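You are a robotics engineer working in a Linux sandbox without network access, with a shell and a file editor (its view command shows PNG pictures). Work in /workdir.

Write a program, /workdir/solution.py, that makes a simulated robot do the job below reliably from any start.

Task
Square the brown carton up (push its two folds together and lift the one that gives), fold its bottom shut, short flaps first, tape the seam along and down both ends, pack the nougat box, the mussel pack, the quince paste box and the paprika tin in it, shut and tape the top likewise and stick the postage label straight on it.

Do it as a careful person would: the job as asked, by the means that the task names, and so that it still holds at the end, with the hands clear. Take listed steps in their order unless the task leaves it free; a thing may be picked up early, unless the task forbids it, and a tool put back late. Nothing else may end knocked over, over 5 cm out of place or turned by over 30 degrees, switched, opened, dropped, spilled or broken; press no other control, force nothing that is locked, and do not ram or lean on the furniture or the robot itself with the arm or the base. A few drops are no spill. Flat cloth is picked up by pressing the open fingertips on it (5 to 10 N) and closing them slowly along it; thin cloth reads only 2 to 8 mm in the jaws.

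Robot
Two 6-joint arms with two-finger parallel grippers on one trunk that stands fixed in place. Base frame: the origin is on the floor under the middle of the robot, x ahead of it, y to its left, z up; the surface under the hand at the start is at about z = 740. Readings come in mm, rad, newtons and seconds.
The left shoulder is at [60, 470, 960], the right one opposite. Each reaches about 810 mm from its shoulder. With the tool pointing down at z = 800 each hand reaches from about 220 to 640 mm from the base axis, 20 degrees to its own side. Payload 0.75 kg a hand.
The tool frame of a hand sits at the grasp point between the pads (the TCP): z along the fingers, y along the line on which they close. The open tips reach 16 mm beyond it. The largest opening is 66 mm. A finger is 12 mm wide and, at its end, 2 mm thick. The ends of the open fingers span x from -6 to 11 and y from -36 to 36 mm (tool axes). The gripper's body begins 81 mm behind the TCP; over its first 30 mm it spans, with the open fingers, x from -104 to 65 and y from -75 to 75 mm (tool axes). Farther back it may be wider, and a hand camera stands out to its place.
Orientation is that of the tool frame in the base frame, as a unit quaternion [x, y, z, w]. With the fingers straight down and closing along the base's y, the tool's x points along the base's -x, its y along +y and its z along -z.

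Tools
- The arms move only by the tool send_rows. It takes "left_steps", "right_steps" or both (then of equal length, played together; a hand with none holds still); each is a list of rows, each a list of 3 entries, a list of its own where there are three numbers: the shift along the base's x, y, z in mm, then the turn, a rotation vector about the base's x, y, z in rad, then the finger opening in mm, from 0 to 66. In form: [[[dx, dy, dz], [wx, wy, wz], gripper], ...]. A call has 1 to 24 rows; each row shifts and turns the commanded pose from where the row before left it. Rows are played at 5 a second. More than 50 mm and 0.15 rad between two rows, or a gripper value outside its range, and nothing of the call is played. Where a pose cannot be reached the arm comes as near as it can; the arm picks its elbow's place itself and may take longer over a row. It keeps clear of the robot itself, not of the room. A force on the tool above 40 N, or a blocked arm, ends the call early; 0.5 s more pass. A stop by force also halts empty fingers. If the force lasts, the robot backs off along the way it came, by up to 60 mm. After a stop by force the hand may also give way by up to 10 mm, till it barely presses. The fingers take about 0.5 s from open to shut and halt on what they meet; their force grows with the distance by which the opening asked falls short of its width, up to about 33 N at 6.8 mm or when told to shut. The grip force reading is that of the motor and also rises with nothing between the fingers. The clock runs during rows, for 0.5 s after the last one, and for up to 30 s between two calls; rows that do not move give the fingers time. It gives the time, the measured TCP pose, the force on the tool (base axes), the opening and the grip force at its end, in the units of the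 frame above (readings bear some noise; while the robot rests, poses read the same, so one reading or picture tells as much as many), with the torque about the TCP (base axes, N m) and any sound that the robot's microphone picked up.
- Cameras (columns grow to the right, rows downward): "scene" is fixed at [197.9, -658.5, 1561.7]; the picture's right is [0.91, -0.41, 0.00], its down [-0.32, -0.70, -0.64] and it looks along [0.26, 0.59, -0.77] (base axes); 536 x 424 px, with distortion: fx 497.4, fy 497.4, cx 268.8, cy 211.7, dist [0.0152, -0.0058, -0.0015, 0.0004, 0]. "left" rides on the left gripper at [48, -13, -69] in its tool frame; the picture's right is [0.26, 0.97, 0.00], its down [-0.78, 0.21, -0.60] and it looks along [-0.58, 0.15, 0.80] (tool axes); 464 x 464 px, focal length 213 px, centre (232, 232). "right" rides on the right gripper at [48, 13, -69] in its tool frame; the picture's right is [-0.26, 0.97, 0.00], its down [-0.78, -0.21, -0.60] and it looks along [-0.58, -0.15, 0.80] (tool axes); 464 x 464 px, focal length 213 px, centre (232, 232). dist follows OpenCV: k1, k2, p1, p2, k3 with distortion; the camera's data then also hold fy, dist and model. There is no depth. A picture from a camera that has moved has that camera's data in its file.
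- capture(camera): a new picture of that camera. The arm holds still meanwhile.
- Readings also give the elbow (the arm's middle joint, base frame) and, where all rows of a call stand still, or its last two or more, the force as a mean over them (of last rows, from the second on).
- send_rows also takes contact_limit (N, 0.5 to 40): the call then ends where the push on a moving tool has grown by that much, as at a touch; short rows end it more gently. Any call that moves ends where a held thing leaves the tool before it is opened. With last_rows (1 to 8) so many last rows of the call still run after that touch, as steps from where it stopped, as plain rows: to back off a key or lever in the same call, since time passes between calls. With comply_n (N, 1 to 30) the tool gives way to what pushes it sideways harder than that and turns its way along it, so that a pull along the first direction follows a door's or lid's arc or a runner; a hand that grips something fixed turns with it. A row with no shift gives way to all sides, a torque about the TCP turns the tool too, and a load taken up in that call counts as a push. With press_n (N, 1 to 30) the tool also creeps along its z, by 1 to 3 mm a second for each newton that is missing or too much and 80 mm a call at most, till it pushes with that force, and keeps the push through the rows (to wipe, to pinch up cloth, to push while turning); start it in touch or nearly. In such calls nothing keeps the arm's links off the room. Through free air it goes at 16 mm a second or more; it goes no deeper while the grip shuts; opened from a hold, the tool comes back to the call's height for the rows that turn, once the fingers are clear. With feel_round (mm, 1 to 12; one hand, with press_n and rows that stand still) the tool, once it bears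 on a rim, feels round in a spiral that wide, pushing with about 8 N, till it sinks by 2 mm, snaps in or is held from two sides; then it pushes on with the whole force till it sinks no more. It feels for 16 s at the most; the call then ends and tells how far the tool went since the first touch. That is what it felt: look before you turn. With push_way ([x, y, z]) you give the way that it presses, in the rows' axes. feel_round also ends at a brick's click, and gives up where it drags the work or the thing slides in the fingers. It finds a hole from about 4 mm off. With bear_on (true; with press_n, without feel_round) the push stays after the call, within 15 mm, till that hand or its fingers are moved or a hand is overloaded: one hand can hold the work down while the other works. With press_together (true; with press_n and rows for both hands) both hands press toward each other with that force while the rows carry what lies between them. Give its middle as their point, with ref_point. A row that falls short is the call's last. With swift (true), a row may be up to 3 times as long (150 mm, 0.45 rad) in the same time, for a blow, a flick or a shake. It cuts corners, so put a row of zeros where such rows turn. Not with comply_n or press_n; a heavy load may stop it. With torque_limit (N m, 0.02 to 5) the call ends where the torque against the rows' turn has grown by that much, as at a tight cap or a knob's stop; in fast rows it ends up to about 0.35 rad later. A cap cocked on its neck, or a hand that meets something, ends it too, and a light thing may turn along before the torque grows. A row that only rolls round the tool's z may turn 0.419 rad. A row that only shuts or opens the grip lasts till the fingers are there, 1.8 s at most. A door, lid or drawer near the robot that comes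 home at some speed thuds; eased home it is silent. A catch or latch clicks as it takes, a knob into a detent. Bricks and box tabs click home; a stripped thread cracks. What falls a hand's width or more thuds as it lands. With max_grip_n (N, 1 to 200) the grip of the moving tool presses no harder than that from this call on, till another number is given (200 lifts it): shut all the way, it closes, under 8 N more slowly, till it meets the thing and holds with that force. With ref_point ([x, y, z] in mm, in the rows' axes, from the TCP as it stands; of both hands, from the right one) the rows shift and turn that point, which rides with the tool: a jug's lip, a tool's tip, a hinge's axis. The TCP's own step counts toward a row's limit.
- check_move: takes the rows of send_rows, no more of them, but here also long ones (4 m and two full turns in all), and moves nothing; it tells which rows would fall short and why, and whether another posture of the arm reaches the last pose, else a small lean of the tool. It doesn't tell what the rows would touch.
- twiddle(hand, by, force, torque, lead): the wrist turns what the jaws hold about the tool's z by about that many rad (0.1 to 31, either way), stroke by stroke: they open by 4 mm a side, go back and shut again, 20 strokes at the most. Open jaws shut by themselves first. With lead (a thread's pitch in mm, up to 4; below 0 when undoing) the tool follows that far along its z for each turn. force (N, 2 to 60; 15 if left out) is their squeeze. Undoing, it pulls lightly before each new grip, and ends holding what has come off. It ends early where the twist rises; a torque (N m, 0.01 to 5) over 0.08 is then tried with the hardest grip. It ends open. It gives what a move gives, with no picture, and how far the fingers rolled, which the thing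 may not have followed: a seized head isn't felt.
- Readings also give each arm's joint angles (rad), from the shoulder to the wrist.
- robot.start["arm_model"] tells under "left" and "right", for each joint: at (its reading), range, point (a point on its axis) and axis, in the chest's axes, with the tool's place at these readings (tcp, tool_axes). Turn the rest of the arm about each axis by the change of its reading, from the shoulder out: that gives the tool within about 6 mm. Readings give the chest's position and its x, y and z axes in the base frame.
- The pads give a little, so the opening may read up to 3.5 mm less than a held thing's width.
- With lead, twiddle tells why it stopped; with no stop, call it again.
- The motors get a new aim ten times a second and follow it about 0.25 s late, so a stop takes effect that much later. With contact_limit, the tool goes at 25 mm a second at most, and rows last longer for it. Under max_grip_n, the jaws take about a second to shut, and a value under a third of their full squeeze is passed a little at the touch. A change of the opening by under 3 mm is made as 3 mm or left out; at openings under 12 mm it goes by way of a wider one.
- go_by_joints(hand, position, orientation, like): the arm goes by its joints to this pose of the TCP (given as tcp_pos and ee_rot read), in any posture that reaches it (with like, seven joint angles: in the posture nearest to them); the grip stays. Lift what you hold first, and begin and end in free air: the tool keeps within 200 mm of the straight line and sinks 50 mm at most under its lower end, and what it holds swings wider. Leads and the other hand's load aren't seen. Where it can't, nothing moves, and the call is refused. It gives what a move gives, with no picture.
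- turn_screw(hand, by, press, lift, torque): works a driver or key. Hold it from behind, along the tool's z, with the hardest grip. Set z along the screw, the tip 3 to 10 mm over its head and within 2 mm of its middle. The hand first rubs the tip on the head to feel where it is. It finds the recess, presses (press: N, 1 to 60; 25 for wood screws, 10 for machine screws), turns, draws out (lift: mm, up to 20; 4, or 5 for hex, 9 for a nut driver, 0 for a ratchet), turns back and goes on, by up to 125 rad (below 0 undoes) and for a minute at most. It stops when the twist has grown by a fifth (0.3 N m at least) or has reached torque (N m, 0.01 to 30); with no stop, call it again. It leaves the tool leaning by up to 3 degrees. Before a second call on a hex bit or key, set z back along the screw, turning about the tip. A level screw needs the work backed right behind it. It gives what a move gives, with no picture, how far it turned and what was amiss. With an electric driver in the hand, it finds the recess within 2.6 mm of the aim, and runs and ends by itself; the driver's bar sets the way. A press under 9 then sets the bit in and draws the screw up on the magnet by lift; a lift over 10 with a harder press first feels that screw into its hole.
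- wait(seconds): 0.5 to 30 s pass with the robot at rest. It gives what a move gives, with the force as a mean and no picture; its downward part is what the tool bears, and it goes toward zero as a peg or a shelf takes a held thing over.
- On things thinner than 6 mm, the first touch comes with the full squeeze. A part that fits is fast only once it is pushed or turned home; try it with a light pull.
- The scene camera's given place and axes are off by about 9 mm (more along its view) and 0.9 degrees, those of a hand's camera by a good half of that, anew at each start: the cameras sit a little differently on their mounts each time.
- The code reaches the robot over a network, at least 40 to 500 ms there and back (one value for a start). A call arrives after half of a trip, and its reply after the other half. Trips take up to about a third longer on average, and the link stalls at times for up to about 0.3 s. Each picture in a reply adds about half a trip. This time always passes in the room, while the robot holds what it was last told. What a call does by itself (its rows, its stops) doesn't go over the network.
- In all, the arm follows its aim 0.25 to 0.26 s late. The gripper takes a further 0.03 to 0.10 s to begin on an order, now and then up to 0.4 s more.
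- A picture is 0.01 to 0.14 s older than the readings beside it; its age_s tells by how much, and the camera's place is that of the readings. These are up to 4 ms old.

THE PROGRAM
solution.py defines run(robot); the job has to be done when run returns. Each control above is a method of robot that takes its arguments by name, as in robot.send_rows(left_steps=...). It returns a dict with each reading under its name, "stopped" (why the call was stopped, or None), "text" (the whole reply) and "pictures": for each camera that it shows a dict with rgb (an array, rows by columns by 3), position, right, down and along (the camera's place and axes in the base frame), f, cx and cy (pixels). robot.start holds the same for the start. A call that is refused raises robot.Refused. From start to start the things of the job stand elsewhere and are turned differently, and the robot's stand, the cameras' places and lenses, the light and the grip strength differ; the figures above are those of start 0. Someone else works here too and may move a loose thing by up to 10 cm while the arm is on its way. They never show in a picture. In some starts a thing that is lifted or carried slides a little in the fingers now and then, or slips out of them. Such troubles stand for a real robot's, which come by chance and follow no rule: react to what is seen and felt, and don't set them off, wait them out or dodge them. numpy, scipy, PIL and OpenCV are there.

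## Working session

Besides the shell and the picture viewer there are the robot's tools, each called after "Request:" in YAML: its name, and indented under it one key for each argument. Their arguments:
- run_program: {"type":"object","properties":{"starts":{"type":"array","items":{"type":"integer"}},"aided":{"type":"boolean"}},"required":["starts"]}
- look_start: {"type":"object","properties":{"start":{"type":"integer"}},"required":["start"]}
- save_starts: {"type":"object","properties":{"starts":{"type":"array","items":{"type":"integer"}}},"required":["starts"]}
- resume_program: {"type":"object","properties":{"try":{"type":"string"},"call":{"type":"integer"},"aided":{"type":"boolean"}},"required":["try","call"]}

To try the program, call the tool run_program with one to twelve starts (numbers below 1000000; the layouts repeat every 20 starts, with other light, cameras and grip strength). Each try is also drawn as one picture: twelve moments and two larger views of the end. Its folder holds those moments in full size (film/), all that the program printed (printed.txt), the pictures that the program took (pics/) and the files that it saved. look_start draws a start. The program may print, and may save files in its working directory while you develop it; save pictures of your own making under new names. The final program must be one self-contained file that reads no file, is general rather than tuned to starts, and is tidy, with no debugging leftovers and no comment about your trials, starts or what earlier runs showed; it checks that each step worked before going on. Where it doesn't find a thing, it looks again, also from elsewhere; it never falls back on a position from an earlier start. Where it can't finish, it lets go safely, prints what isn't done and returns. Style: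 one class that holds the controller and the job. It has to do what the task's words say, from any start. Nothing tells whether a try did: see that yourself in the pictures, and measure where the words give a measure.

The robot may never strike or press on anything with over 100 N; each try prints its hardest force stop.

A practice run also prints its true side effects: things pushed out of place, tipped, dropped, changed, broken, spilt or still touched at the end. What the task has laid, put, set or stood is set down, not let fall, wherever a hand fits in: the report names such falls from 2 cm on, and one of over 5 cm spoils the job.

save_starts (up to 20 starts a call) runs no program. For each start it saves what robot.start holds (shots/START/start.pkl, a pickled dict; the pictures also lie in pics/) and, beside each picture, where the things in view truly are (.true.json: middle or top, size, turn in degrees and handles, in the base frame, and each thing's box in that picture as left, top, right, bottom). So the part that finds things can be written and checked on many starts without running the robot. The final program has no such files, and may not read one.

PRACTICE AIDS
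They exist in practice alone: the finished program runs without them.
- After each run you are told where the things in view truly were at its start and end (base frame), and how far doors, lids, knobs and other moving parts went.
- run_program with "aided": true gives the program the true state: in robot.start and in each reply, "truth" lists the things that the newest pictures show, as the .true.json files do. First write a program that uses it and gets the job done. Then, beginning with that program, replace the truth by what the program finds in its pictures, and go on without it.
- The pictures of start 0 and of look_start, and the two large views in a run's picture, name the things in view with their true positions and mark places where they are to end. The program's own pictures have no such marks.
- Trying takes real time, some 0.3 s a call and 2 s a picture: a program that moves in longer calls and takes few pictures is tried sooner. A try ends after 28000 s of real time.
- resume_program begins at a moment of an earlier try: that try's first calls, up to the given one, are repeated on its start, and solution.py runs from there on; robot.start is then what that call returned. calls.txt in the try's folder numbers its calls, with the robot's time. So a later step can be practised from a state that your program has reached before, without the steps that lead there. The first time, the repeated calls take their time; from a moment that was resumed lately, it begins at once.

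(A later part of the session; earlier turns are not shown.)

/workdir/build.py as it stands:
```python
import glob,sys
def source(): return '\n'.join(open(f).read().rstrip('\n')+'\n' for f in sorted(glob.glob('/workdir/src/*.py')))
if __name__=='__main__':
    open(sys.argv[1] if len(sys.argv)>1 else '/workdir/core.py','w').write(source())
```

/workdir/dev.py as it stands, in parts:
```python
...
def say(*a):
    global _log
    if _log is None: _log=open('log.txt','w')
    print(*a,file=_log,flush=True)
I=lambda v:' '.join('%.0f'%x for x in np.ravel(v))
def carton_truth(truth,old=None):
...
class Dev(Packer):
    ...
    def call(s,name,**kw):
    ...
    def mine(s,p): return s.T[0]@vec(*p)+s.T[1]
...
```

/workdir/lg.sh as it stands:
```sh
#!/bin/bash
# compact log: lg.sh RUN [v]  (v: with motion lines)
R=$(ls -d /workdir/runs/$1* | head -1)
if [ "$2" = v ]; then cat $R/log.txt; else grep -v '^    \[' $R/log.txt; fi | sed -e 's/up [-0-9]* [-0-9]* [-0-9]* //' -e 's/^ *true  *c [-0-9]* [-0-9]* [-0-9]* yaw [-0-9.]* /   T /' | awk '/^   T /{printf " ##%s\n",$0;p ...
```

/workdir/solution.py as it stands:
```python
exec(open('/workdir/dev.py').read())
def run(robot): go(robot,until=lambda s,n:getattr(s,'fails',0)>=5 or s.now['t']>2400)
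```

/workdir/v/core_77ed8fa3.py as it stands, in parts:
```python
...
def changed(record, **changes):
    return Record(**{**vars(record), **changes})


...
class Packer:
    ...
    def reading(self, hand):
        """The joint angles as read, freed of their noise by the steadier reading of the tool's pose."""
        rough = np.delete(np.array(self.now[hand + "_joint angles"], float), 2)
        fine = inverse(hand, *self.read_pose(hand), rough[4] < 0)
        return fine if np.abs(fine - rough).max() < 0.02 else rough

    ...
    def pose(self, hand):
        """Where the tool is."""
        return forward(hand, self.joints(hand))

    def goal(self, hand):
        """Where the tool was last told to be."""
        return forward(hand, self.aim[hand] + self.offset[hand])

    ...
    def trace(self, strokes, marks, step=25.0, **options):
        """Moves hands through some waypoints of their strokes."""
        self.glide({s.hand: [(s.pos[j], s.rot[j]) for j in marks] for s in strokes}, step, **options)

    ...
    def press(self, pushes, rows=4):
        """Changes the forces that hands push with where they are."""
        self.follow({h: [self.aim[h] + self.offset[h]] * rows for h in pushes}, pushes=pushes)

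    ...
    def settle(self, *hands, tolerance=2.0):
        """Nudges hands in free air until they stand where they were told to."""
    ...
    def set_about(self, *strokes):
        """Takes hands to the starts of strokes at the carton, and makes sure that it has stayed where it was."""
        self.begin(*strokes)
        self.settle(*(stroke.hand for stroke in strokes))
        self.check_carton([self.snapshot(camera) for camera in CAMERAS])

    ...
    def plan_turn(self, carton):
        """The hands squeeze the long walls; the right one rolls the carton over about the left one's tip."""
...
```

```bash
cd /workdir; for s in 125 130 111; do echo "=== $s"; W=175 ./lg.sh 101_start$s v | sed -n '/== turning/,$p' | head -48; done
```

```text
=== 125
== turning it over t 630
CK roll_over  call 349 t 631
   [358] fit 0.32 c 348 -230 861 yaw -15.9 th 90 fl 90 90 90 90 | 0 0 0 0 (lrs, 0 s) ##   T th 88 fl 90 90 90 92 | 1 1 1 -0  err 2 -1 0 0.2
    [359] roll_over:2151 l 367 -130 865 e -2 -1 -1 F -10 18 1 gap 0.0 | r 318 -328 855 e 2 2 -2 F -5 -1 6 
    [362] roll_over:2153 l 367 -140 863 e 2 1 -3 F -11 22 -0 gap 0.0 | r 322 -320 858 e 3 -2 1 F -5 -3 -3 
    [363] roll_over:2154 l 369 -140 864 e 3 1 -2 F 3 16 4 gap 0.0 | r 323 -320 858 e 4 -1 1 F -8 -17 -0 
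    [364] roll_over:2159 l 364 -139 894 e -2 0 -6 F 3 13 -8 gap 0.0 | r 320 -318 891 e 1 0 -0 F 3 -16 -11 
    [365] roll_over:2159 l 365 -140 899 e -1 -1 -1 F 1 16 -8 gap 0.0 | r 320 -319 892 e 2 -0 1 F -1 -16 5 
    [366] roll_over:2159 l 366 -141 912 e 1 -2 -2 F 6 9 -7 gap 0.0 | r 320 -319 904 e 2 -2 1 F 3 -13 -11 
    [367] roll_over:2159 l 367 -141 918 e 1 -2 -1 F 1 17 -9 gap 0.0 | r 321 -319 909 e 3 -1 1 F -6 -9 8 
    [368] roll_over:2159 l 367 -141 908 e 1 -2 -5 F 9 1 4 gap 0.0 | r 319 -318 903 e 0 -0 2 F -8 -10 6 
    [369] roll_over:2159 l 366 -140 897 e 0 -1 -3 F 3 11 4 gap 0.0 | r 322 -318 888 e 2 -0 1 F -7 -11 7 
    [370] roll_over:2159 l 366 -140 896 e 1 -1 -4 F 2 13 3 gap 0.0 | r 321 -318 887 e 1 -1 0 F -7 -10 5 
    [371] roll_over:2159 l 367 -140 892 e 1 -1 -4 F 6 6 4 gap 0.0 | r 322 -318 882 e 1 0 -1 F -8 -11 8 
    [372] roll_over:2159 l 366 -140 889 e 1 -1 -2 F 4 8 3 gap 0.0 | r 321 -318 878 e -1 1 -1 F -6 -12 -8 
    [373] roll_over:2159 l 367 -142 887 e 1 -3 1 F 7 3 5 gap 0.0 | r 324 -320 876 e 0 -0 -2 F -4 -10 -9 
    [374] roll_over:2159 l 366 -142 885 e 1 -3 3 F 6 5 5 gap 0.0 | r 324 -319 875 e 0 0 -1 F -3 -12 -10 
    [375] roll_over:2159 l 366 -141 879 e -0 -2 2 F 2 14 4 gap 0.0 | r 323 -317 873 e 0 1 -2 F 7 -13 -8 
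    [376] roll_over:2159 l 365 -142 877 e -0 -3 5 F 6 6 5 gap 0.0 | r 319 -317 869 e -1 0 -1 F 7 -12 -7 
    [377] sink:999 l 365 -141 866 e -1 -2 2 F 5 3 5 gap 0.0 | r 319 -316 863 e -1 1 1 F 0 -8 6 
    [378] sink:999 l 365 -141 863 e -1 -2 3 F 5 3 5 gap 0.0 | r 319 -316 860 e -1 0 1 F -2 -8 6 
    [379] sink:999 l 365 -141 860 e -1 -2 4 F 4 3 5 gap 0.0 | r 318 -316 856 e -2 1 2 F -1 -7 5 
    [380] sink:999 l 364 -140 854 e -1 -1 2 F -2 14 5 gap 0.0 | r 319 -316 851 e -1 1 1 F -1 -8 5 
    [381] sink:999 l 366 -141 854 e 0 -2 5 F 0 13 8 gap 0.0 | r 320 -316 848 e -0 0 1 F -2 -11 6 
    [382] sink:999 l 367 -141 850 e 1 -2 6 F 4 6 6 gap 0.0 | r 320 -316 843 e 0 0 1 F -0 -12 7 
    [383] sink:999 l 367 -141 843 e 1 -1 2 F -4 20 5 gap 0.0 | r 320 -316 839 e -0 1 0 F -5 -7 5 
    [384] sink:999 l 367 -141 841 e 2 -2 5 F 4 6 7 gap 0.0 | r 318 -316 835 e -1 1 0 F -5 -8 5 
    [385] sink:999 l 368 -141 839 e 2 -2 7 F 6 4 6 gap 0.0 | r 319 -317 831 e -0 0 1 F -2 -9 6 
    [386] sink:999 l 367 -141 833 e 1 -2 4 F 2 9 5 gap 0.0 | r 320 -316 827 e 0 0 0 F -1 -12 7 
    [387] sink:999 l 368 -141 830 e 2 -2 6 F 0 10 5 gap 0.0 | r 320 -317 823 e -0 -0 1 F -0 -8 5 
    [388] sink:999 l 366 -140 822 e 0 -1 1 F -3 16 5 gap 0.0 | r 320 -316 820 e -0 1 1 F -1 -9 6 
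    [389] sink:999 l 365 -140 817 e -1 -1 1 F -6 21 6 gap 0.0 | r 319 -316 815 e -0 1 1 F -4 -10 5 
    [390] sink:999 l 366 -141 816 e -0 -2 3 F -3 17 6 gap 0.0 | r 318 -317 810 e -2 0 -1 F -9 -10 6 
    [391] sink:999 l 367 -141 812 e 1 -1 3 F 1 12 6 gap 0.0 | r 320 -317 807 e 0 0 0 F -10 -13 7 
    [392] sink:999 l 368 -141 811 e 2 -2 7 F 3 8 8 gap 0.0 | r 321 -317 803 e 2 0 -0 F -11 -12 7 
    [393] roll_over:2165 l 366 -137 800 e 0 2 -4 F -7 11 3 gap 0.0 | r 322 -316 802 e 2 1 -0 F -6 0 5 
    [394] roll_over:2166 l 378 -98 879 e 2 3 -3 F 10 -18 -4 gap 0.0 | r 309 -356 877 e -0 -0 -3 F 1 2 -9 
   [399] fit 0.10 c 334 -219 790 yaw 163.2 th 90 fl 90 90 90 90 | -3 3 -3 0 (lrs, 1 s) ##   T th 88 fl 90 90 90 90 | 1 1 0 -0  err -15 9 -58 88.5
   [404] fit 0.19 c 403 -247 790 yaw 163.2 th 90 fl 90 90 90 90 | 3 -3 -6 15 (lrslrs, 3 s) ##   T th 88 fl 90 90 90 90 | 1 1 0 -0  err 54 -19 -58 88.0
  FAILED roll_over  : the carton is not as it should be @ see_carton:1411 < roll_over:2167
   [409] fit 0.23 c 405 -248 790 yaw 162.2 th 90 fl 90 90 90 90 | 3 0 -6 3 (lrs, 2 s) ##   T th 88 fl 90 90 90 90 | 1 1 0 -0  err 56 -20 -58 88.5
   [414] fit 0.20 c 404 -247 790 yaw 163.3 th 90 fl 90 90 90 90 | 3 -3 -6 15 (lrslrs, 3 s) ##   T th 88 fl 90 90 90 90 | 1 1 0 -0  err 55 -19 -58 89.3
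   [414] fit 0.19 c 376 45 815 yaw -6.0 th 90 fl 90 90 90 90 | 0 0 0 0 (lrslrs, 5 s) ##   T th 88 fl 90 90 90 90 | 1 1 0 -0  err 27 273 -32 -80.0
   [419] fit 0.21 c 404 -247 790 yaw 164.3 th 90 fl 90 90 90 90 | 3 -3 -6 15 (lrslrslrs, 10 s) ##   T th 88 fl 90 90 90 90 | 1 1 0 -0  err 55 -19 -58 90.3
   [419] fit 0.36 c 419 -244 848 yaw 170.6 th 90 fl 90 90 90 90 | 0 0 0 0 (lrslrslrs, 12 s) ##   T th 88 fl 90 90 90 90 | 1 1 0 -0  err 70 -16 0 96.6
  place 355 -239 -5 strain 5.8 now 419 -244 -9 strain inf (3 s)
CK drag 355 -239 call 420 t 759
   [427] fit 0.30 c 417 -241 848 yaw 172.7 th 90 fl 90 90 90 90 | 0 0 0 0 (lrs, 1 s) ##   T th 88 fl 90 90 90 90 | 1 1 0 -0  err 69 -13 0 98.7
=== 130
== turning it over t 702
CK roll_over  call 363 t 704
   [371] fit 0.29 c 326 -208 860 yaw -21.2 th 90 fl 90 90 90 90 | 0 0 0 0 (lrs, 0 s) ##   T th 87 fl 90 90 90 91 | 2 -1 1 1  err 0 2 0 -0.4
    [372] roll_over:2151 l 357 -109 862 e -1 0 1 F -8 11 4 gap 0.0 | r 289 -307 856 e 2 1 -0 F -6 -2 8 
    [376] roll_over:2153 l 352 -120 861 e -2 1 -0 F -9 12 3 gap 0.0 | r 293 -297 857 e 2 -1 1 F -6 -3 -9 
    [377] roll_over:2154 l 351 -122 861 e -3 -2 -0 F -5 25 2 gap 0.0 | r 294 -296 859 e 3 -0 3 F -10 -13 -4 
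    [378] roll_over:2159 l 350 -122 893 e -3 1 -2 F 5 12 -7 gap 0.0 | r 291 -295 888 e 0 -0 -2 F 1 -14 -12 
    [379] roll_over:2159 l 350 -122 895 e -3 1 -1 F 4 17 -7 gap 0.0 | r 292 -296 890 e 2 -1 -1 F -3 -17 7 
    [380] roll_over:2159 l 351 -122 903 e -2 1 -6 F 6 14 -8 gap 0.0 | r 290 -294 902 e 1 1 -1 F -2 -14 7 
    [381] roll_over:2159 l 351 -122 912 e -2 1 -2 F 6 13 -7 gap 0.0 | r 290 -294 906 e 1 0 -1 F -10 -9 9 
    [382] roll_over:2159 l 351 -123 908 e -2 -0 -1 F 9 10 4 gap 0.0 | r 290 -294 899 e -0 0 -1 F -9 -10 9 
    [383] roll_over:2159 l 352 -123 895 e -1 0 0 F 9 12 4 gap 0.0 | r 293 -294 883 e 2 -0 -4 F -9 -14 9 
    [384] roll_over:2159 l 352 -123 894 e -1 0 -1 F 8 13 4 gap 0.0 | r 293 -294 882 e 1 -0 -5 F -10 -14 7 
    [385] roll_over:2159 l 350 -123 890 e -3 -0 -1 F 3 15 3 gap 0.0 | r 293 -295 876 e 1 -1 -6 F -10 -10 -6 
    [386] roll_over:2159 l 350 -124 886 e -3 -1 0 F 8 11 4 gap 0.0 | r 295 -296 874 e 1 -0 -4 F -9 -11 -10 
    [387] roll_over:2159 l 348 -124 879 e -5 -1 -2 F 3 16 3 gap 0.0 | r 297 -297 875 e 2 -1 -2 F -7 -13 -10 
    [388] roll_over:2159 l 348 -125 877 e -4 -2 0 F 5 14 5 gap 0.0 | r 301 -297 877 e 6 -1 1 F -5 -18 -2 
    [389] roll_over:2159 l 352 -124 875 e -1 -1 3 F 6 15 6 gap 0.0 | r 306 -296 885 e 12 -2 11 F 4 -28 20 
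    [390] roll_over:2159 l 352 -125 874 e -1 -2 7 F 9 11 7 gap 0.0 | r 293 -293 870 e 1 1 0 F 5 -16 -2 
    [391] sink:999 l 355 -125 873 e 2 -2 13 F 5 11 10 gap 0.0 | r 292 -292 862 e 1 1 0 F -0 -8 6 
    [392] sink:999 l 356 -125 871 e 3 -2 16 F 2 16 12 gap 0.0 | r 292 -292 857 e 0 1 -0 F -2 -10 5 
    [393] sink:999 l 356 -126 871 e 4 -3 20 F -1 20 14 gap 0.0 | r 291 -292 852 e -0 1 -1 F -3 -10 6 
    [394] sink:999 l 357 -127 871 e 4 -4 24 F 2 18 15 gap 0.0 | r 291 -293 848 e -0 0 -2 F -3 -13 7 
    [395] roll_over:2165 l 350 -125 847 e -3 -1 -1 F 1 -1 2 gap 0.0 | r 290 -293 846 e -2 0 -3 F -0 0 3 
    [396] roll_over:2166 l 367 -84 876 e -0 1 -0 F 10 -12 -6 gap 0.0 | r 277 -330 875 e -1 1 -3 F 2 2 -7 
   [401] fit 0.18 c 329 -214 789 yaw 159.5 th 90 fl 90 90 90 90 | 6 0 0 0 (lrs, 2 s) ##   T th 87 fl 90 90 90 90 | 1 -1 0 1  err 34 -13 -43 0.3
   [406] fit 0.18 c 328 -213 789 yaw 159.5 th 90 fl 90 90 90 90 | 9 0 0 0 (lrslrs, 2 s) ##   T th 87 fl 90 90 90 90 | 1 -1 0 1  err 33 -11 -43 0.3
  FAILED roll_over  : the carton is not as it should be @ see_carton:1411 < roll_over:2167
   [411] fit 0.18 c 329 -216 789 yaw 160.4 th 90 fl 90 90 90 90 | 9 3 0 9 (lrs, 2 s) ##   T th 87 fl 90 90 90 90 | 1 -1 0 1  err 33 -15 -43 1.2
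   [416] fit 0.18 c 328 -214 789 yaw 159.6 th 90 fl 90 90 90 90 | 9 0 0 0 (lrslrs, 5 s) ##   T th 87 fl 90 90 90 90 | 1 -1 0 1  err 33 -12 -43 0.3
   [416] fit 0.12 c 279 -432 814 yaw -2.6 th 90 fl 90 90 90 90 | 0 0 0 0 (lrslrs, 6 s) ##   T th 87 fl 90 90 90 90 | 1 -1 0 1  err -17 -231 -17 -161.8
   [421] fit 0.20 c 328 -213 789 yaw 159.5 th 90 fl 90 90 90 90 | 9 0 0 0 (lrslrslrs, 10 s) ##   T th 87 fl 90 90 90 90 | 1 -1 0 1  err 32 -12 -43 0.2
   [421] fit 0.18 c 381 -233 847 yaw -29.5 th 90 fl 90 90 90 90 | 0 0 0 0 (lrslrslrs, 13 s) ##   T th 87 fl 90 90 90 90 | 1 -1 0 1  err 86 -32 16 171.3
GAVE UP the carton is not to be found @ see_anyhow:1452 < attempt:1570 < turn_over:2183
end t 836 calls 424
=== 111
== turning it over t 748
CK roll_over  call 378 t 750
   [388] fit 0.26 c 404 -222 860 yaw -17.8 th 90 fl 90 90 90 90 | 0 0 0 0 (lrs, 0 s) ##   T th 90 fl 91 104 91 107 | 1 1 1 -1  err -1 1 0 0.2
    [389] roll_over:2151 l 431 -123 861 e -1 2 -2 F -12 16 2 gap 0.0 | r 373 -324 859 e -0 0 0 F -7 -0 5 
    [391] roll_over:2153 l 430 -135 862 e 1 1 -1 F -14 19 2 gap 0.0 | r 377 -313 858 e 0 -0 -0 F -9 -2 5 
    [392] roll_over:2154 l 429 -136 862 e 0 -0 -1 F -12 36 1 gap 0.0 | r 378 -312 858 e 1 0 -0 F -9 -17 4 
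    [393] roll_over:2159 l 422 -136 869 e -6 -0 -28 F 17 -5 -14 gap 0.0 | r 378 -310 895 e 1 2 2 F -5 -12 -6 
    [394] roll_over:2159 l 422 -137 870 e -7 -1 -28 F 11 1 -13 gap 0.0 | r 378 -310 895 e 0 2 2 F -11 -8 5 
    [395] roll_over:2159 l 417 -139 876 e -12 -3 -35 F 10 2 -16 gap 0.0 | r 382 -312 907 e 3 1 3 F -8 -9 6 
    [396] roll_over:2159 l 414 -140 878 e -14 -4 -38 F 11 -2 -15 gap 0.0 | r 385 -315 909 e 6 -2 2 F 2 -12 5 
    [397] roll_over:2159 l 416 -140 876 e -13 -4 -35 F 20 -12 -1 gap 0.0 | r 385 -316 901 e 6 -4 0 F 3 -17 4 
    [398] roll_over:2159 l 423 -138 875 e -6 -2 -22 F 20 -7 2 gap 0.0 | r 382 -315 888 e 4 -4 1 F 0 -20 4 
    [399] roll_over:2159 l 424 -137 875 e -4 -1 -23 F 16 -1 -0 gap 0.0 | r 382 -314 887 e 5 -4 1 F 2 -18 3 
    [400] roll_over:2159 l 423 -136 871 e -5 -0 -22 F 17 -2 2 gap 0.0 | r 382 -314 884 e 5 -4 2 F 1 -19 8 
    [401] roll_over:2159 l 424 -136 871 e -4 -1 -17 F 4 14 0 gap 0.0 | r 380 -313 883 e 4 -3 5 F 2 -16 -6 
    [402] roll_over:2159 l 425 -136 871 e -3 -1 -12 F 12 1 3 gap 0.0 | r 380 -312 880 e 5 -2 6 F 4 -16 -5 
    [403] roll_over:2159 l 426 -137 872 e -2 -1 -7 F 6 11 3 gap 0.0 | r 379 -313 879 e 5 -2 7 F 3 -16 -4 
    [404] roll_over:2159 l 427 -137 872 e -1 -1 -2 F 8 9 4 gap 0.0 | r 376 -311 871 e 1 -0 2 F -8 -16 -9 
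    [405] roll_over:2159 l 428 -137 869 e -1 -1 -1 F 10 8 4 gap 0.0 | r 377 -311 866 e -0 1 1 F -12 -11 3 
    [406] sink:999 l 427 -137 860 e -2 -1 -2 F 3 8 3 gap 0.0 | r 378 -311 858 e 1 0 1 F -10 -8 4 
    [407] sink:999 l 427 -137 859 e -1 -1 1 F 7 4 5 gap 0.0 | r 378 -311 854 e 1 0 1 F -11 -9 6 
    [408] sink:999 l 428 -137 859 e -1 -2 5 F 4 11 7 gap 0.0 | r 378 -311 850 e 1 0 0 F -11 -11 6 
    [409] sink:999 l 428 -138 854 e -0 -2 5 F 8 5 6 gap 0.0 | r 378 -312 846 e 1 -0 1 F -10 -10 6 
    [410] sink:999 l 428 -138 851 e 0 -2 5 F 8 5 6 gap 0.0 | r 378 -312 842 e 1 -0 1 F -10 -10 5 
    [411] sink:999 l 428 -138 845 e -0 -2 3 F 4 8 5 gap 0.0 | r 378 -312 839 e 1 -1 1 F -10 -9 6 
    [412] sink:999 l 428 -138 843 e 0 -2 5 F 4 10 6 gap 0.0 | r 378 -312 833 e 1 -1 -0 F -11 -10 6 
    [413] roll_over:2165 l 427 -137 835 e -2 -1 -3 F 3 -5 2 gap 0.0 | r 377 -312 833 e 0 -1 -1 F -6 0 2 
    [414] roll_over:2166 l 442 -97 879 e 2 1 1 F 13 -16 -4 gap 0.0 | r 365 -350 873 e 0 -0 -1 F 7 -0 -7 
   [420] fit 0.28 c 396 -222 789 yaw 162.5 th 90 fl 90 90 90 90 | 0 0 0 -3 (lrs, 1 s) ##   T th 90 fl 91 101 91 103 | 1 1 1 -1  err -1 -0 -71 -179.9
   [425] fit 0.28 c 396 -222 789 yaw 162.6 th 90 fl 90 90 90 90 | 0 0 0 0 (lrslrs, 2 s) ##   T th 90 fl 91 101 91 103 | 1 1 1 -1  err -0 -0 -71 -179.7
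== packing it t 817
  place 423 -127 -6 strain 3.9 now 396 -222 -17 strain inf (3 s)
CK carry 423 -127 call 426 t 824
   [432] fit 0.23 c 395 -221 789 yaw 162.1 th 90 fl 90 90 90 90 | 0 0 0 0 (lrs, 0 s) ##   T th 90 fl 91 101 91 103 | 1 1 1 -1  err -2 1 -71 179.7
   [432] fit 0.23 c 395 -221 789 yaw 162.3 th 90 fl 90 90 90 90 | 0 0 0 0 (lrs, 1 s) ##   T th 90 fl 91 101 91 103 | 1 1 1 -1  err -2 1 -71 179.9
  [433] STOPPED stopped in row 3 (right hand): the force on the tool passed its limit at 44 N (the readings are from after the stop); the commanded pose is 
  FAILED carry 423 -127 : stopped in row 3 (right hand): the force on the tool passed its limit at 44 N (the readings are from after the stop); the commanded pose is now the m
    [434] withdraw:1536 r 376 -282 925 e -0 0 0 F -1 -0 -0 gap 60.5 
    [435] withdraw:1546 r 370 -289 992 e -1 -1 -2 F -1 0 -7 gap 60.5 
    [436] withdraw:1536 r 371 -289 995 e 1 -1 -0 F -2 -0 -7 
   [441] fit 0.28 c 404 -199 789 yaw 162.2 th 90 fl 90 90 90 90 | 0 0 0 0 (lrs, 1 s) ##   T th 90 fl 91 101 91 103 | -1 1 1 -1  err 1 1 -71 178.9
   [446] fit 0.29 c 403 -199 789 yaw 162.7 th 90 fl 90 90 90 90 | 0 0 0 0 (lrslrs, 2 s) ##   T th 90 fl 91 101 91 103 | -1 1 1 -1  err 1 0 -71 179.5
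   [446] fit 0.07 c 410 -365 815 yaw -179.7 th 90 fl 90 90 90 90 | 0 0 0 0 (lrslrs, 6 s) ##   T th 90 fl 91 101 91 103 | -1 1 1 -1  err 7 -166 -45 -162.9
   [451] fit 0.28 c 403 -199 789 yaw 162.7 th 90 fl 90 90 90 90 | 0 0 0 0 (lrslrslrs, 5 s) ##   T th 90 fl 91 101 91 103 | -1 1 1 -1  err 1 0 -71 179.5
   [451] fit 0.14 c 246 -176 847 yaw -4.8 th 90 fl 90 90 90 90 | 0 0 0 0 (lrslrslrs, 11 s) ##   T th 90 fl 91 101 91 103 | -1 1 1 -1  err -157 23 -13 12.0
CK carry 423 -127 call 452 t 890
   [456] fit 0.19 c 404 -199 789 yaw 163.2 th 90 fl 90 90 90 90 | 0 0 0 0 (lrs, 0 s) ##   T th 90 fl 91 101 91 103 | -1 1 1 -1  err 2 1 -71 -180.0
   [456] fit 0.19 c 404 -199 789 yaw 163.2 th 90 fl 90 90 90 90 | 0 0 0 0 (lrs, 1 s) ##   T th 90 fl 91 101 91 103 | -1 1 1 -1  err 2 1 -71 -180.0
```

View /workdir/runs/101_start130/film.png

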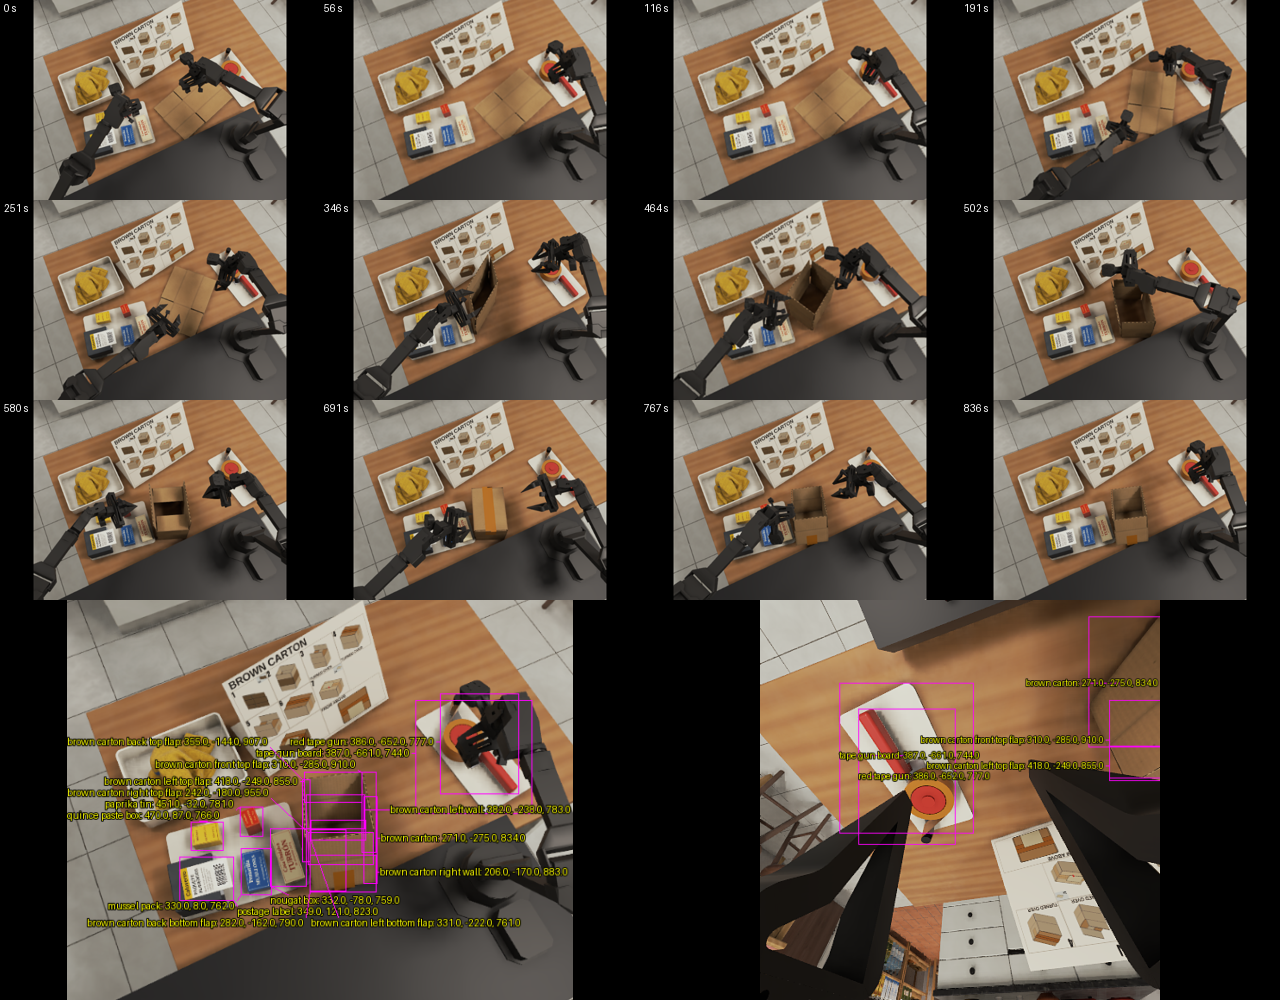

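```bash
cd /workdir && for s in 111; do echo "=== $s"; W=175 ./lg.sh 101_start$s v | sed -n '/== shutting and taping its bottom/,/== turning/p' | grep -v 'crease:\|knead\|grasp\|put_back\|let_go' | head -70; done; W=175 ./lg.sh 101_start125 | sed -n '/CK drag 355/,$p' | head -30
```

```text
=== 111
== shutting and taping its bottom t 347
  place 401 -228 -16 strain 13.8 now 424 -260 -72 strain inf (6 s)
CK carry 401 -228 call 168 t 356
   [174] fit 0.40 c 424 -260 860 yaw -71.7 th 86 fl 0 3 0 0 | 0 0 0 0 (lrs, 0 s) ##   T th 86 fl 0 -0 -0 1 | 1 1 1 -1  err 3 -2 0 0.3
    [175] carry:1696 r 352 -279 970 e 0 -0 1 F 1 1 5 gap 36.0 
    [176] pinch_flap:1486 r 352 -279 969 e 0 -0 -0 F -2 -2 4 gap 2.5 
    [177] carry:1698 r 376 -298 969 e -0 -1 0 F 2 1 8 gap 2.5 
    [178] carry:1700 r 376 -298 968 e -0 -1 -2 F -1 -1 1 gap 35.6 
    [179] carry:1701 r 375 -298 1013 e -1 -1 -2 F -0 0 -7 gap 35.6 
   [184] fit 0.38 c 399 -228 860 yaw -15.5 th 84 fl 0 3 0 0 | 0 0 0 0 (lrs, 2 s) ##   T th 85 fl -0 -0 -0 1 | 1 1 1 -1  err 0 0 0 -0.6
CK crease 1 call 185 t 380
   [191] fit 0.28 c 399 -230 860 yaw -14.8 th 84 fl 0 3 0 0 | 0 0 0 0 (lrs, 0 s) ##   T th 85 fl -0 -0 -0 1 | 1 1 1 -1  err 1 -2 0 0.2
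  [195] STOPPED stopped in row 2 (right hand): the held thing left the tool; the commanded pose is now the measured one
   [205] fit 0.39 c 408 -225 860 yaw -17.4 th 86 fl 0 99 -3 3 | 0 0 0 0 (lrs, 2 s) ##   T th 87 fl -0 100 -2 1 | 0 1 1 -1  err -0 -0 0 0.3
CK crease 3 call 206 t 420
   [212] fit 0.25 c 406 -225 860 yaw -17.7 th 86 fl 0 99 -3 3 | 0 0 0 0 (lrs, 0 s) ##   T th 87 fl -0 100 -2 1 | 0 1 1 -1  err -2 -0 0 0.0
   [212] fit 0.25 c 406 -225 860 yaw -17.6 th 86 fl 0 99 -3 3 | 0 0 0 0 (lrs, 1 s) ##   T th 87 fl -0 100 -2 1 | 0 1 1 -1  err -2 -0 0 0.1
   [226] fit 0.41 c 400 -222 860 yaw -18.3 th 88 fl 0 90 -3 87 | 0 0 0 0 (lrs, 1 s) ##   T th 87 fl -0 91 -1 93 | 0 1 1 -1  err 0 0 0 -0.8
CK seal  call 227 t 463
   [234] fit 0.35 c 399 -223 860 yaw -16.5 th 88 fl 0 90 -3 87 | 0 0 0 0 (lrs, 0 s) ##   T th 87 fl -0 91 -1 93 | 0 1 1 -1  err -1 -1 0 1.1
    [235] fold_and_hold:1979 l 430 -111 957 e -1 1 -4 F -10 13 1 gap 0.0 | r 363 -326 966 e 1 0 1 F 2 -1 5 gap 0.0 
    [236] fold_and_hold:1980 l 405 -188 922 e -2 -0 3 F -4 5 9 gap 0.0 | r 389 -251 924 e 2 2 2 F 2 1 10 gap 0.0 
    [237] fold_and_hold:1981 r 389 -251 923 e 2 2 1 F 2 0 21 gap 0.0 
    [238] fold_and_hold:1982 l 347 -208 922 e 3 1 -1 F -2 5 6 gap 0.0 
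    [239] fold_and_hold:1983 l 341 -210 922 e -3 0 -1 F 8 -13 25 gap 0.0 | r 388 -251 923 e 2 2 1 F -5 -0 8 gap 0.0 
    [240] fold_and_hold:1985 r 374 -292 1009 e -0 -1 -3 F 0 2 -8 gap 0.0 
   [243] fit 0.33 c 397 -219 860 yaw -19.9 th 90 fl 87 90 87 90 | 0 0 0 0 (rs, 1 s) ##   T th 87 fl 90 91 87 95 | 1 1 0 -1  err -2 2 0 -1.2
   [246] fit 0.41 c 397 -219 860 yaw -19.6 th 90 fl 87 90 87 90 | 0 0 0 0 (rsrs, 1 s) ##   T th 87 fl 90 91 87 95 | 1 1 0 -1  err -2 2 0 -0.8
   [249] spot gun moved 2.4 e 0.65 c 0.58 496 -475 775 -5 err 0 -0 0 -0.4 tilt 0
    [250] approach:1474 r 438 -488 803 e -2 -0 -3 F -8 -1 4 gap 60.1 
    [260] lay_tape:2031 r 560 -271 1034 e -1 -3 -12 F 19 2 -1 gap 21.7 
    [262] lay_tape:2033 r 524 -260 1051 e 5 -7 -5 F 20 0 -3 gap 22.8 
    [263] lay_tape:2034 r 515 -255 1115 e 2 -4 -6 F 18 2 1 gap 23.0 
    [264] lay_tape:2036 r 503 -251 1125 e 2 -5 -4 F 17 3 4 gap 23.0 
    [265] lay_tape:2036 r 499 -247 1128 e -2 -0 -8 F -12 -3 -11 gap 21.8 
    [266] lay_tape:2039 r 484 -241 1128 e -1 0 -9 F 15 4 3 gap 21.7 
    [267] lay_tape:2040 r 473 -239 1124 e -4 -1 9 F 9 1 14 gap 21.8 
    [268] lay_tape:2041 r 408 -216 1122 e -2 -2 8 F 9 2 15 gap 21.8 
    [269] lay_tape:2043 l 340 -210 923 e -3 0 -1 F -9 15 6 gap 0.0 
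    [270] lay_tape:2044 l 365 -142 923 e -0 1 -1 F 2 -3 3 gap 0.0 
    [271] lay_tape:2045 l 366 -141 922 e 0 2 -1 F 2 -5 24 gap 0.0 
    [272] lay_tape:2046 r 175 -133 1040 e -1 -1 -9 F 4 -9 -1 gap 23.1 
    [273] lay_tape:2047 r 151 -124 1034 e -1 -1 -7 F 4 -9 -4 gap 22.8 
    [274] lay_tape:2048 r 133 -119 1024 e -3 -2 -9 F -1 1 1 gap 21.8 
    [275] lay_tape:2049 r 149 -123 1025 e -6 1 -7 F -11 11 -2 gap 22.4 rip
    [276] lay_tape:2050 r 153 -125 1016 e -7 1 -7 F -10 11 -2 gap 22.7 
    [277] lay_tape:2051 r 169 -131 1039 e -2 -1 -11 F 1 2 -11 gap 22.8 rip
  [278] ! heard snap
    [278] lay_tape:2052 r 158 -130 1148 e -2 -0 -11 F 1 1 -11 gap 22.8 snap
    [279] lay_tape:2053 l 367 -141 924 e 2 2 1 F 1 1 6 gap 0.0 
    [280] lay_tape:2054 l 376 -115 983 e 1 1 -0 F 9 -14 -3 gap 0.0 
   [294] fit 0.33 c 403 -222 860 yaw -18.8 th 90 fl 90 90 90 90 | 0 0 0 0 (lrs, 0 s) ##   T th 91 fl 52 91 53 91 | 1 1 0 -1  err 0 -0 0 -0.3
   tape cover [0.5  0.   0.56 0.56]
  FAILED seal  : the tape does not reach down both ends @ seal:2084
   [305] fit 0.43 c 404 -222 860 yaw -18.3 th 90 fl 51 90 51 90 | 0 0 0 0 (lrs, 2 s) ##   T th 91 fl 52 91 53 91 | 1 1 0 -1  err 1 -1 0 0.1
CK seal  call 306 t 608
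   [312] fit 0.40 c 403 -222 860 yaw -18.0 th 90 fl 51 90 51 90 | 0 0 0 0 (lrs, 1 s) ##   T th 91 fl 52 91 53 91 | 1 1 0 -1  err 0 -1 0 0.5
    [313] fold_and_hold:1979 l 415 -161 957 e -1 0 -5 F -13 17 -1 gap 0.0 | r 383 -281 965 e -1 0 -1 F 3 -1 6 gap 0.0 
    [314] fold_and_hold:1980 l 407 -188 922 e -1 -0 3 F -2 3 10 gap 0.0 | r 395 -253 928 e 2 1 6 F 4 -0 14 gap 0.0 
    [315] fold_and_hold:1981 r 395 -253 928 e 1 2 6 F 6 -0 25 gap 0.0 
    [316] fold_and_hold:1982 l 349 -209 922 e 1 1 -2 F 4 -7 8 gap 0.0 
    [317] fold_and_hold:1983 l 345 -210 921 e -3 0 -2 F 7 -11 24 gap 0.0 | r 394 -253 927 e 1 2 5 F -2 -1 10 gap 0.0 
    [318] fold_and_hold:1985 r 380 -294 1010 e -1 -1 -2 F 0 2 -7 gap 0.0 
   [321] fit 0.38 c 403 -222 860 yaw -18.6 th 90 fl 87 90 87 90 | 0 0 0 0 (rs, 1 s) ##   T th 90 fl 92 107 88 111 | 1 1 0 -1  err -1 2 0 -0.5
   [324] spot gun moved 21.3 e 0.62 c 0.58 509 -481 775 -12 err 0 -0 0 -1.3 tilt 0
   [328] spot gun moved 0.7 e 0.63 c 0.60 508 -480 775 -12 err -0 0 0 -1.3 tilt 0
    [329] approach:1474 r 451 -487 807 e 0 0 0 F -8 1 3 gap 59.9 
    [336] lay_tape:2031 r 567 -268 1037 e -1 -0 -10 F 20 3 -2 gap 21.8 
    [340] lay_tape:2033 r 530 -260 1057 e 4 -7 0 F 20 2 -2 gap 22.8 
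    [341] lay_tape:2034 r 520 -253 1120 e 0 -1 -1 F 14 2 0 gap 22.7 rip
CK drag 355 -239 call 420 t 759
   [427] fit 0.30 c 417 -241 848 yaw 172.7 th 90 fl 90 90 90 90 | 0 0 0 0 (lrs, 1 s) ##   T th 88 fl 90 90 90 90 | 1 1 0 -0  err 69 -13 0 98.7
   [437] fit 0.33 c 358 -240 848 yaw 169.2 th 90 fl 90 90 90 90 | 0 0 0 0 (lrs, 0 s) ##   T th 88 fl 90 90 90 90 | 1 2 0 -0  err 71 -19 0 97.0
   [442] fit 0.34 c 357 -240 848 yaw 169.3 th 90 fl 90 90 90 90 | 0 0 0 0 (lrslrs, 1 s) ##   T th 88 fl 90 90 90 90 | 1 2 0 -0  err 71 -19 0 97.1
CK roll_over  call 443 t 784
   [449] fit 0.31 c 356 -238 848 yaw 171.5 th 90 fl 90 90 90 90 | 0 0 0 0 (lrs, 0 s) ##   T th 88 fl 90 90 90 90 | 1 2 0 -0  err 69 -17 0 99.2
   [475] fit 0.24 c 385 -267 790 yaw 151.5 th 90 fl 90 90 90 90 | 0 0 0 0 (lrs, 1 s) ##   T th 88 fl 90 90 90 90 | 13 2 0 1  err -1 -2 -70 177.4
   [480] fit 0.23 c 385 -267 790 yaw 152.3 th 90 fl 90 90 90 90 | 0 0 0 0 (lrslrs, 2 s) ##   T th 88 fl 90 90 90 90 | 13 2 1 1  err -1 -2 -70 178.1
  FAILED roll_over  : the carton is not as it should be @ see_carton:1411 < roll_over:2167
   [485] fit 0.22 c 385 -266 790 yaw 152.9 th 90 fl 90 90 90 90 | 0 0 0 0 (lrs, 2 s) ##   T th 88 fl 90 90 90 90 | 13 2 1 1  err -2 -1 -70 178.7
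   [490] fit 0.24 c 385 -266 790 yaw 152.7 th 90 fl 90 90 90 90 | 0 0 0 0 (lrslrs, 4 s) ##   T th 88 fl 90 90 90 90 | 13 2 1 1  err -2 -2 -70 178.5
   [490] fit 0.24 c 385 -266 790 yaw 152.5 th 90 fl 90 90 90 90 | 0 0 0 0 (lrslrs, 6 s) ##   T th 88 fl 90 90 90 90 | 13 2 1 1  err -2 -2 -70 178.3
   [495] fit 0.24 c 387 -266 790 yaw 153.9 th 90 fl 90 90 90 90 | 0 0 0 0 (lrslrslrs, 9 s) ##   T th 88 fl 90 90 90 90 | 13 2 1 1  err 0 -1 -70 179.7
   [495] fit 0.24 c 387 -266 790 yaw 154.0 th 90 fl 90 90 90 90 | 0 0 0 0 (lrslrslrs, 12 s) ##   T th 88 fl 90 90 90 90 | 13 2 1 1  err -0 -1 -70 179.8
GAVE UP the carton is not to be found @ see_anyhow:1452 < attempt:1570 < turn_over:2183
end t 894 calls 497
```

```bash
cd /workdir && cat > x_roll.py <<'EOF'
exec(open('/workdir/dev.py').read())
def probe(d,tag,start,strokes):
    r=d.call('capture',camera='scene'); k=carton_truth(r['truth'],d.k)
    out=tag
    if k:
        d.k=k; k=changed(k,pos=d.mine(k.pos),rot=d.T[0]@k.rot)
        across=start.rot[:,2]*np.sign(start.rot[1,2]); ahead=np.cross(across,Z); F=np.column_stack([ahead,across,Z])
        up=k.rot[:,1]@F; n=(k.rot[:,2]*np.sign(k.rot[:,2]@across))@F
        out+=' c %s roll %.0f axis %s'%(I((k.pos-start.pos)@F),np.degrees(np.arctan2(up[0],-up[2])),I(np.degrees(n[[0,2]])))
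        p,R=d.pose('left'); out+=' | L %s'%I((p+R@TIP-k.pos)@k.rot)
        p,R=d.pose('right'); out+=' R %s ; %s'%tuple(I((p+R@(TIP+s*34*Y)-k.pos)@k.rot) for s in(1,-1))
    out+=' | e '+' / '.join(I(d.pose(h)[0]-d.goal(h)[0]) for h in SIDE)+' | dqL '+I(1000*(d.reading('left')-d.aim['left']))
    say('  ',out)
def run(robot):
    d=Dev(robot); d.verbose=False; self=d
    try:
        start, strokes = self.carton, self.plan_turn(self.carton)
        say('qL',strokes[0].q[2],'fingers',strokes[0].rot[2][:,2],'x',strokes[0].rot[2][:,0],'axis',strokes[1].axis)
        for q,R in zip(strokes[1].q,strokes[1].rot): say('   qR',q,R[:,2])
        across, last = start.rot[:, 2] * np.sign(start.rot[1, 2]), len(strokes[0].pos) - 1
        self.set_about(*strokes)
        self.trace(strokes, [1]); self.settle(*SIDE); self.trace(strokes, [2], 5)
        self.press({hand: 18 * SIDE[hand] * across for hand in SIDE})
        for stroke in strokes:
            stroke.pos += across * ((self.pose(stroke.hand)[0] - self.goal(stroke.hand)[0]) @ across)
        probe(d,'0',start,strokes)
        for j in range(3, last - 2):
            self.trace(strokes, [j], 12); probe(d,'%d'%(15*(j-3)),start,strokes)
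    except Exception: say(traceback.format_exc())
EOF
cp x_roll.py solution.py
```

```text
(no output)
```

Request:
resume_program:
  try: "101_start125"
  call: 349
  aided: true

```text
start 125: the program ran to its end; ended at 668 s after 41 calls; force stops 0; side effects: carton is still touched; carton back is still touched; picture: runs/102_start125/film.png
truly, at the start (base frame, mm): brown carton middle [358.0, -229.0, 742.0], turned -94.0 degrees; nougat box middle [448.0, 209.0, 759.0], turned 174.0 degrees; brown carton inside top [316.0, -226.0, 816.0], turned -94.0 degrees; mussel pack middle [452.0, 122.0, 762.0], turned 169.0 degrees; quince paste box middle [315.0, 40.0, 766.0], turned 168.0 degrees; paprika tin middle [331.0, 159.0, 781.0], turned 178.0 degrees; postage label middle [437.0, 8.0, 823.0], turned 172.0 degrees; brown carton back top flap middle [433.0, -379.0, 751.0], turned to 0.0 degrees (shut 90.0, open 0.0); brown carton back wall middle [348.0, -374.0, 751.0], turned to 178.0 degrees (shut 90.0, open 0.0); label feeder middle [433.0, -17.0, 785.0], turned 172.0 degrees; brown carton front top flap middle [443.0, -235.0, 742.0], turned to 0.0 degrees (shut 90.0, open 0.0); brown carton left top flap middle [441.0, -202.0, 748.0], turned to 0.0 degrees (shut 90.0, open 0.0); parcel board middle [397.0, 89.0, 744.0], turned 172.0 degrees; brown carton left wall middle [360.0, -196.0, 748.0], turned to 2.0 degrees (shut 90.0, open 0.0); brown carton back bottom flap middle [263.0, -368.0, 751.0], turned to 0.0 degrees (shut 90.0, open 0.0); brown carton front bottom flap middle [273.0, -223.0, 742.0], turned to 0.0 degrees (shut 90.0, open 0.0)
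truly, at the end (base frame, mm): brown carton middle [328.0, -302.0, 851.0], turned -86.0 degrees; nougat box middle [448.0, 209.0, 759.0], turned 174.0 degrees; brown carton inside top [307.0, -220.0, 859.0], turned -86.0 degrees; mussel pack middle [452.0, 123.0, 762.0], turned 169.0 degrees; quince paste box middle [315.0, 40.0, 766.0], turned 168.0 degrees; paprika tin middle [331.0, 159.0, 781.0], turned 178.0 degrees; postage label middle [437.0, 9.0, 823.0], turned 172.0 degrees; brown carton back wall middle [366.0, -159.0, 870.0], turned to 92.4 degrees (shut 90.0, open 0.0); brown carton back bottom flap middle [311.0, -183.0, 868.0], turned to 90.1 degrees (shut 90.0, open 0.0); brown carton front bottom flap middle [291.0, -254.0, 855.0], turned to 90.3 degrees (shut 90.0, open 0.0); brown carton front top flap middle [410.0, -323.0, 848.0], turned to 0.8 degrees (shut 90.0, open 0.0); brown carton back top flap middle [449.0, -181.0, 867.0], turned to 0.0 degrees (shut 90.0, open 0.0); brown carton right bottom flap middle [305.0, -225.0, 931.0], turned to 90.0 degrees (shut 90.0, open 0.0); brown carton right wall middle [348.0, -241.0, 967.0], turned to 87.7 degrees (shut 90.0, open 0.0); brown carton left bottom flap middle [304.0, -214.0, 792.0], turned to 90.0 degrees (shut 90.0, open 0.0); brown carton left wall middle [347.0, -220.0, 754.0], turned to 87.7 degrees (shut 90.0, open 0.0)
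truly, parts that move: brown carton back top flap turns from 90 (shut) to 0 (open) degrees: 0 at the start, -0.1 to 1.7 on the way, 0 at the end; brown carton back wall turns from 90 (shut) to 0 (open) degrees: 178 at the start, 45 to 178 on the way, 92.4 at the end; brown carton front top flap turns from 90 (shut) to 0 (open) degrees: 0 at the start, -0.1 to 12.7 on the way, 0.8 at the end; brown carton left top flap turns from 90 (shut) to 0 (open) degrees: 0 at the start, -7.4 to 5.8 on the way, -0.5 at the end; brown carton left wall turns from 90 (shut) to 0 (open) degrees: 2 at the start, 2 to 135 on the way, 87.7 at the end; brown carton back bottom flap turns from 90 (shut) to 0 (open) degrees: 0 at the start, -13.9 to 90.2 on the way, 90.1 at the end; brown carton front bottom flap turns from 90 (shut) to 0 (open) degrees: 0 at the start, -0.1 to 90.5 on the way, 90.3 at the end; brown carton left bottom flap turns from 90 (shut) to 0 (open) degrees: 0 at the start, 0 to 151.8 on the way, 90 at the end
```

Request:
resume_program:
  try: "101_start111"
  call: 378
  aided: true

```text
start 111: the program ran to its end; ended at 789 s after 40 calls; force stops 0; side effects: carton is still touched; carton back is still touched; picture: runs/103_start111/film.png
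truly, at the start (base frame, mm): nougat box middle [646.0, 78.0, 759.0], turned 92.0 degrees; brown carton inside top [459.0, -133.0, 816.0], turned -99.0 degrees; mussel pack middle [561.0, 62.0, 762.0], turned 87.0 degrees; quince paste box middle [460.0, 187.0, 766.0], turned 86.0 degrees; paprika tin middle [580.0, 188.0, 781.0], turned 96.0 degrees; postage label middle [446.0, 61.0, 823.0], turned 90.0 degrees; label feeder middle [420.0, 61.0, 785.0], turned 90.0 degrees; brown carton front bottom flap middle [416.0, -126.0, 742.0], turned to 0.0 degrees (shut 90.0, open 0.0); brown carton left bottom flap middle [425.0, -95.0, 748.0], turned to 0.0 degrees (shut 90.0, open 0.0); brown carton back bottom flap middle [393.0, -269.0, 751.0], turned to 0.0 degrees (shut 90.0, open 0.0); brown carton left wall middle [506.0, -108.0, 748.0], turned to 2.0 degrees (shut 90.0, open 0.0); brown carton back wall middle [477.0, -283.0, 751.0], turned to 178.0 degrees (shut 90.0, open 0.0); parcel board middle [521.0, 112.0, 744.0], turned 90.0 degrees; brown carton left top flap middle [586.0, -121.0, 748.0], turned to 0.0 degrees (shut 90.0, open 0.0); brown carton front top flap middle [584.0, -154.0, 742.0], turned to 0.0 degrees (shut 90.0, open 0.0); brown carton back top flap middle [561.0, -297.0, 751.0], turned to 0.0 degrees (shut 90.0, open 0.0)
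truly, at the end (base frame, mm): brown carton middle [384.0, -297.0, 856.0], turned 162.0 degrees; nougat box middle [647.0, 84.0, 759.0], turned 93.0 degrees; mussel pack middle [562.0, 67.0, 762.0], turned 88.0 degrees; quince paste box middle [459.0, 190.0, 766.0], turned 87.0 degrees; paprika tin middle [579.0, 193.0, 781.0], turned 97.0 degrees; postage label middle [447.0, 65.0, 823.0], turned 91.0 degrees; brown carton back wall middle [428.0, -155.0, 857.0], turned to 90.4 degrees (shut 90.0, open 0.0); brown carton back top flap middle [356.0, -134.0, 897.0], turned to 1.4 degrees (shut 90.0, open 0.0); brown carton front top flap middle [312.0, -275.0, 896.0], turned to 0.6 degrees (shut 90.0, open 0.0); brown carton front bottom flap middle [435.0, -274.0, 834.0], turned to 91.2 degrees (shut 90.0, open 0.0); brown carton back bottom flap middle [457.0, -202.0, 834.0], turned to 91.0 degrees (shut 90.0, open 0.0); brown carton right bottom flap middle [405.0, -225.0, 777.0], turned to 101.6 degrees (shut 90.0, open 0.0); brown carton left wall middle [454.0, -241.0, 951.0], turned to 89.6 degrees (shut 90.0, open 0.0); brown carton right wall middle [358.0, -210.0, 762.0], turned to 89.6 degrees (shut 90.0, open 0.0); brown carton left top flap middle [385.0, -220.0, 990.0], turned to -1.1 degrees (shut 90.0, open 0.0); brown carton right top flap middle [290.0, -190.0, 801.0], turned to 1.3 degrees (shut 90.0, open 0.0)
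truly, parts that move: brown carton front bottom flap turns from 90 (shut) to 0 (open) degrees: 0 at the start, -0.5 to 91.6 on the way, 91.2 at the end; brown carton left bottom flap turns from 90 (shut) to 0 (open) degrees: 0 at the start, 0 to 155 on the way, 104.5 at the end; brown carton back bottom flap turns from 90 (shut) to 0 (open) degrees: 0 at the start, -6.1 to 91.1 on the way, 91 at the end; brown carton left wall turns from 90 (shut) to 0 (open) degrees: 2 at the start, 2 to 135 on the way, 89.6 at the end; brown carton back wall turns from 90 (shut) to 0 (open) degrees: 178 at the start, 45 to 178 on the way, 90.4 at the end; brown carton left top flap turns from 90 (shut) to 0 (open) degrees: 0 at the start, -1.3 to 4.3 on the way, -1.1 at the end; brown carton front top flap turns from 90 (shut) to 0 (open) degrees: 0 at the start, -0.7 to 1.5 on the way, 0.6 at the end; brown carton back top flap turns from 90 (shut) to 0 (open) degrees: 0 at the start, 0 to 2.6 on the way, 1.4 at the end
```

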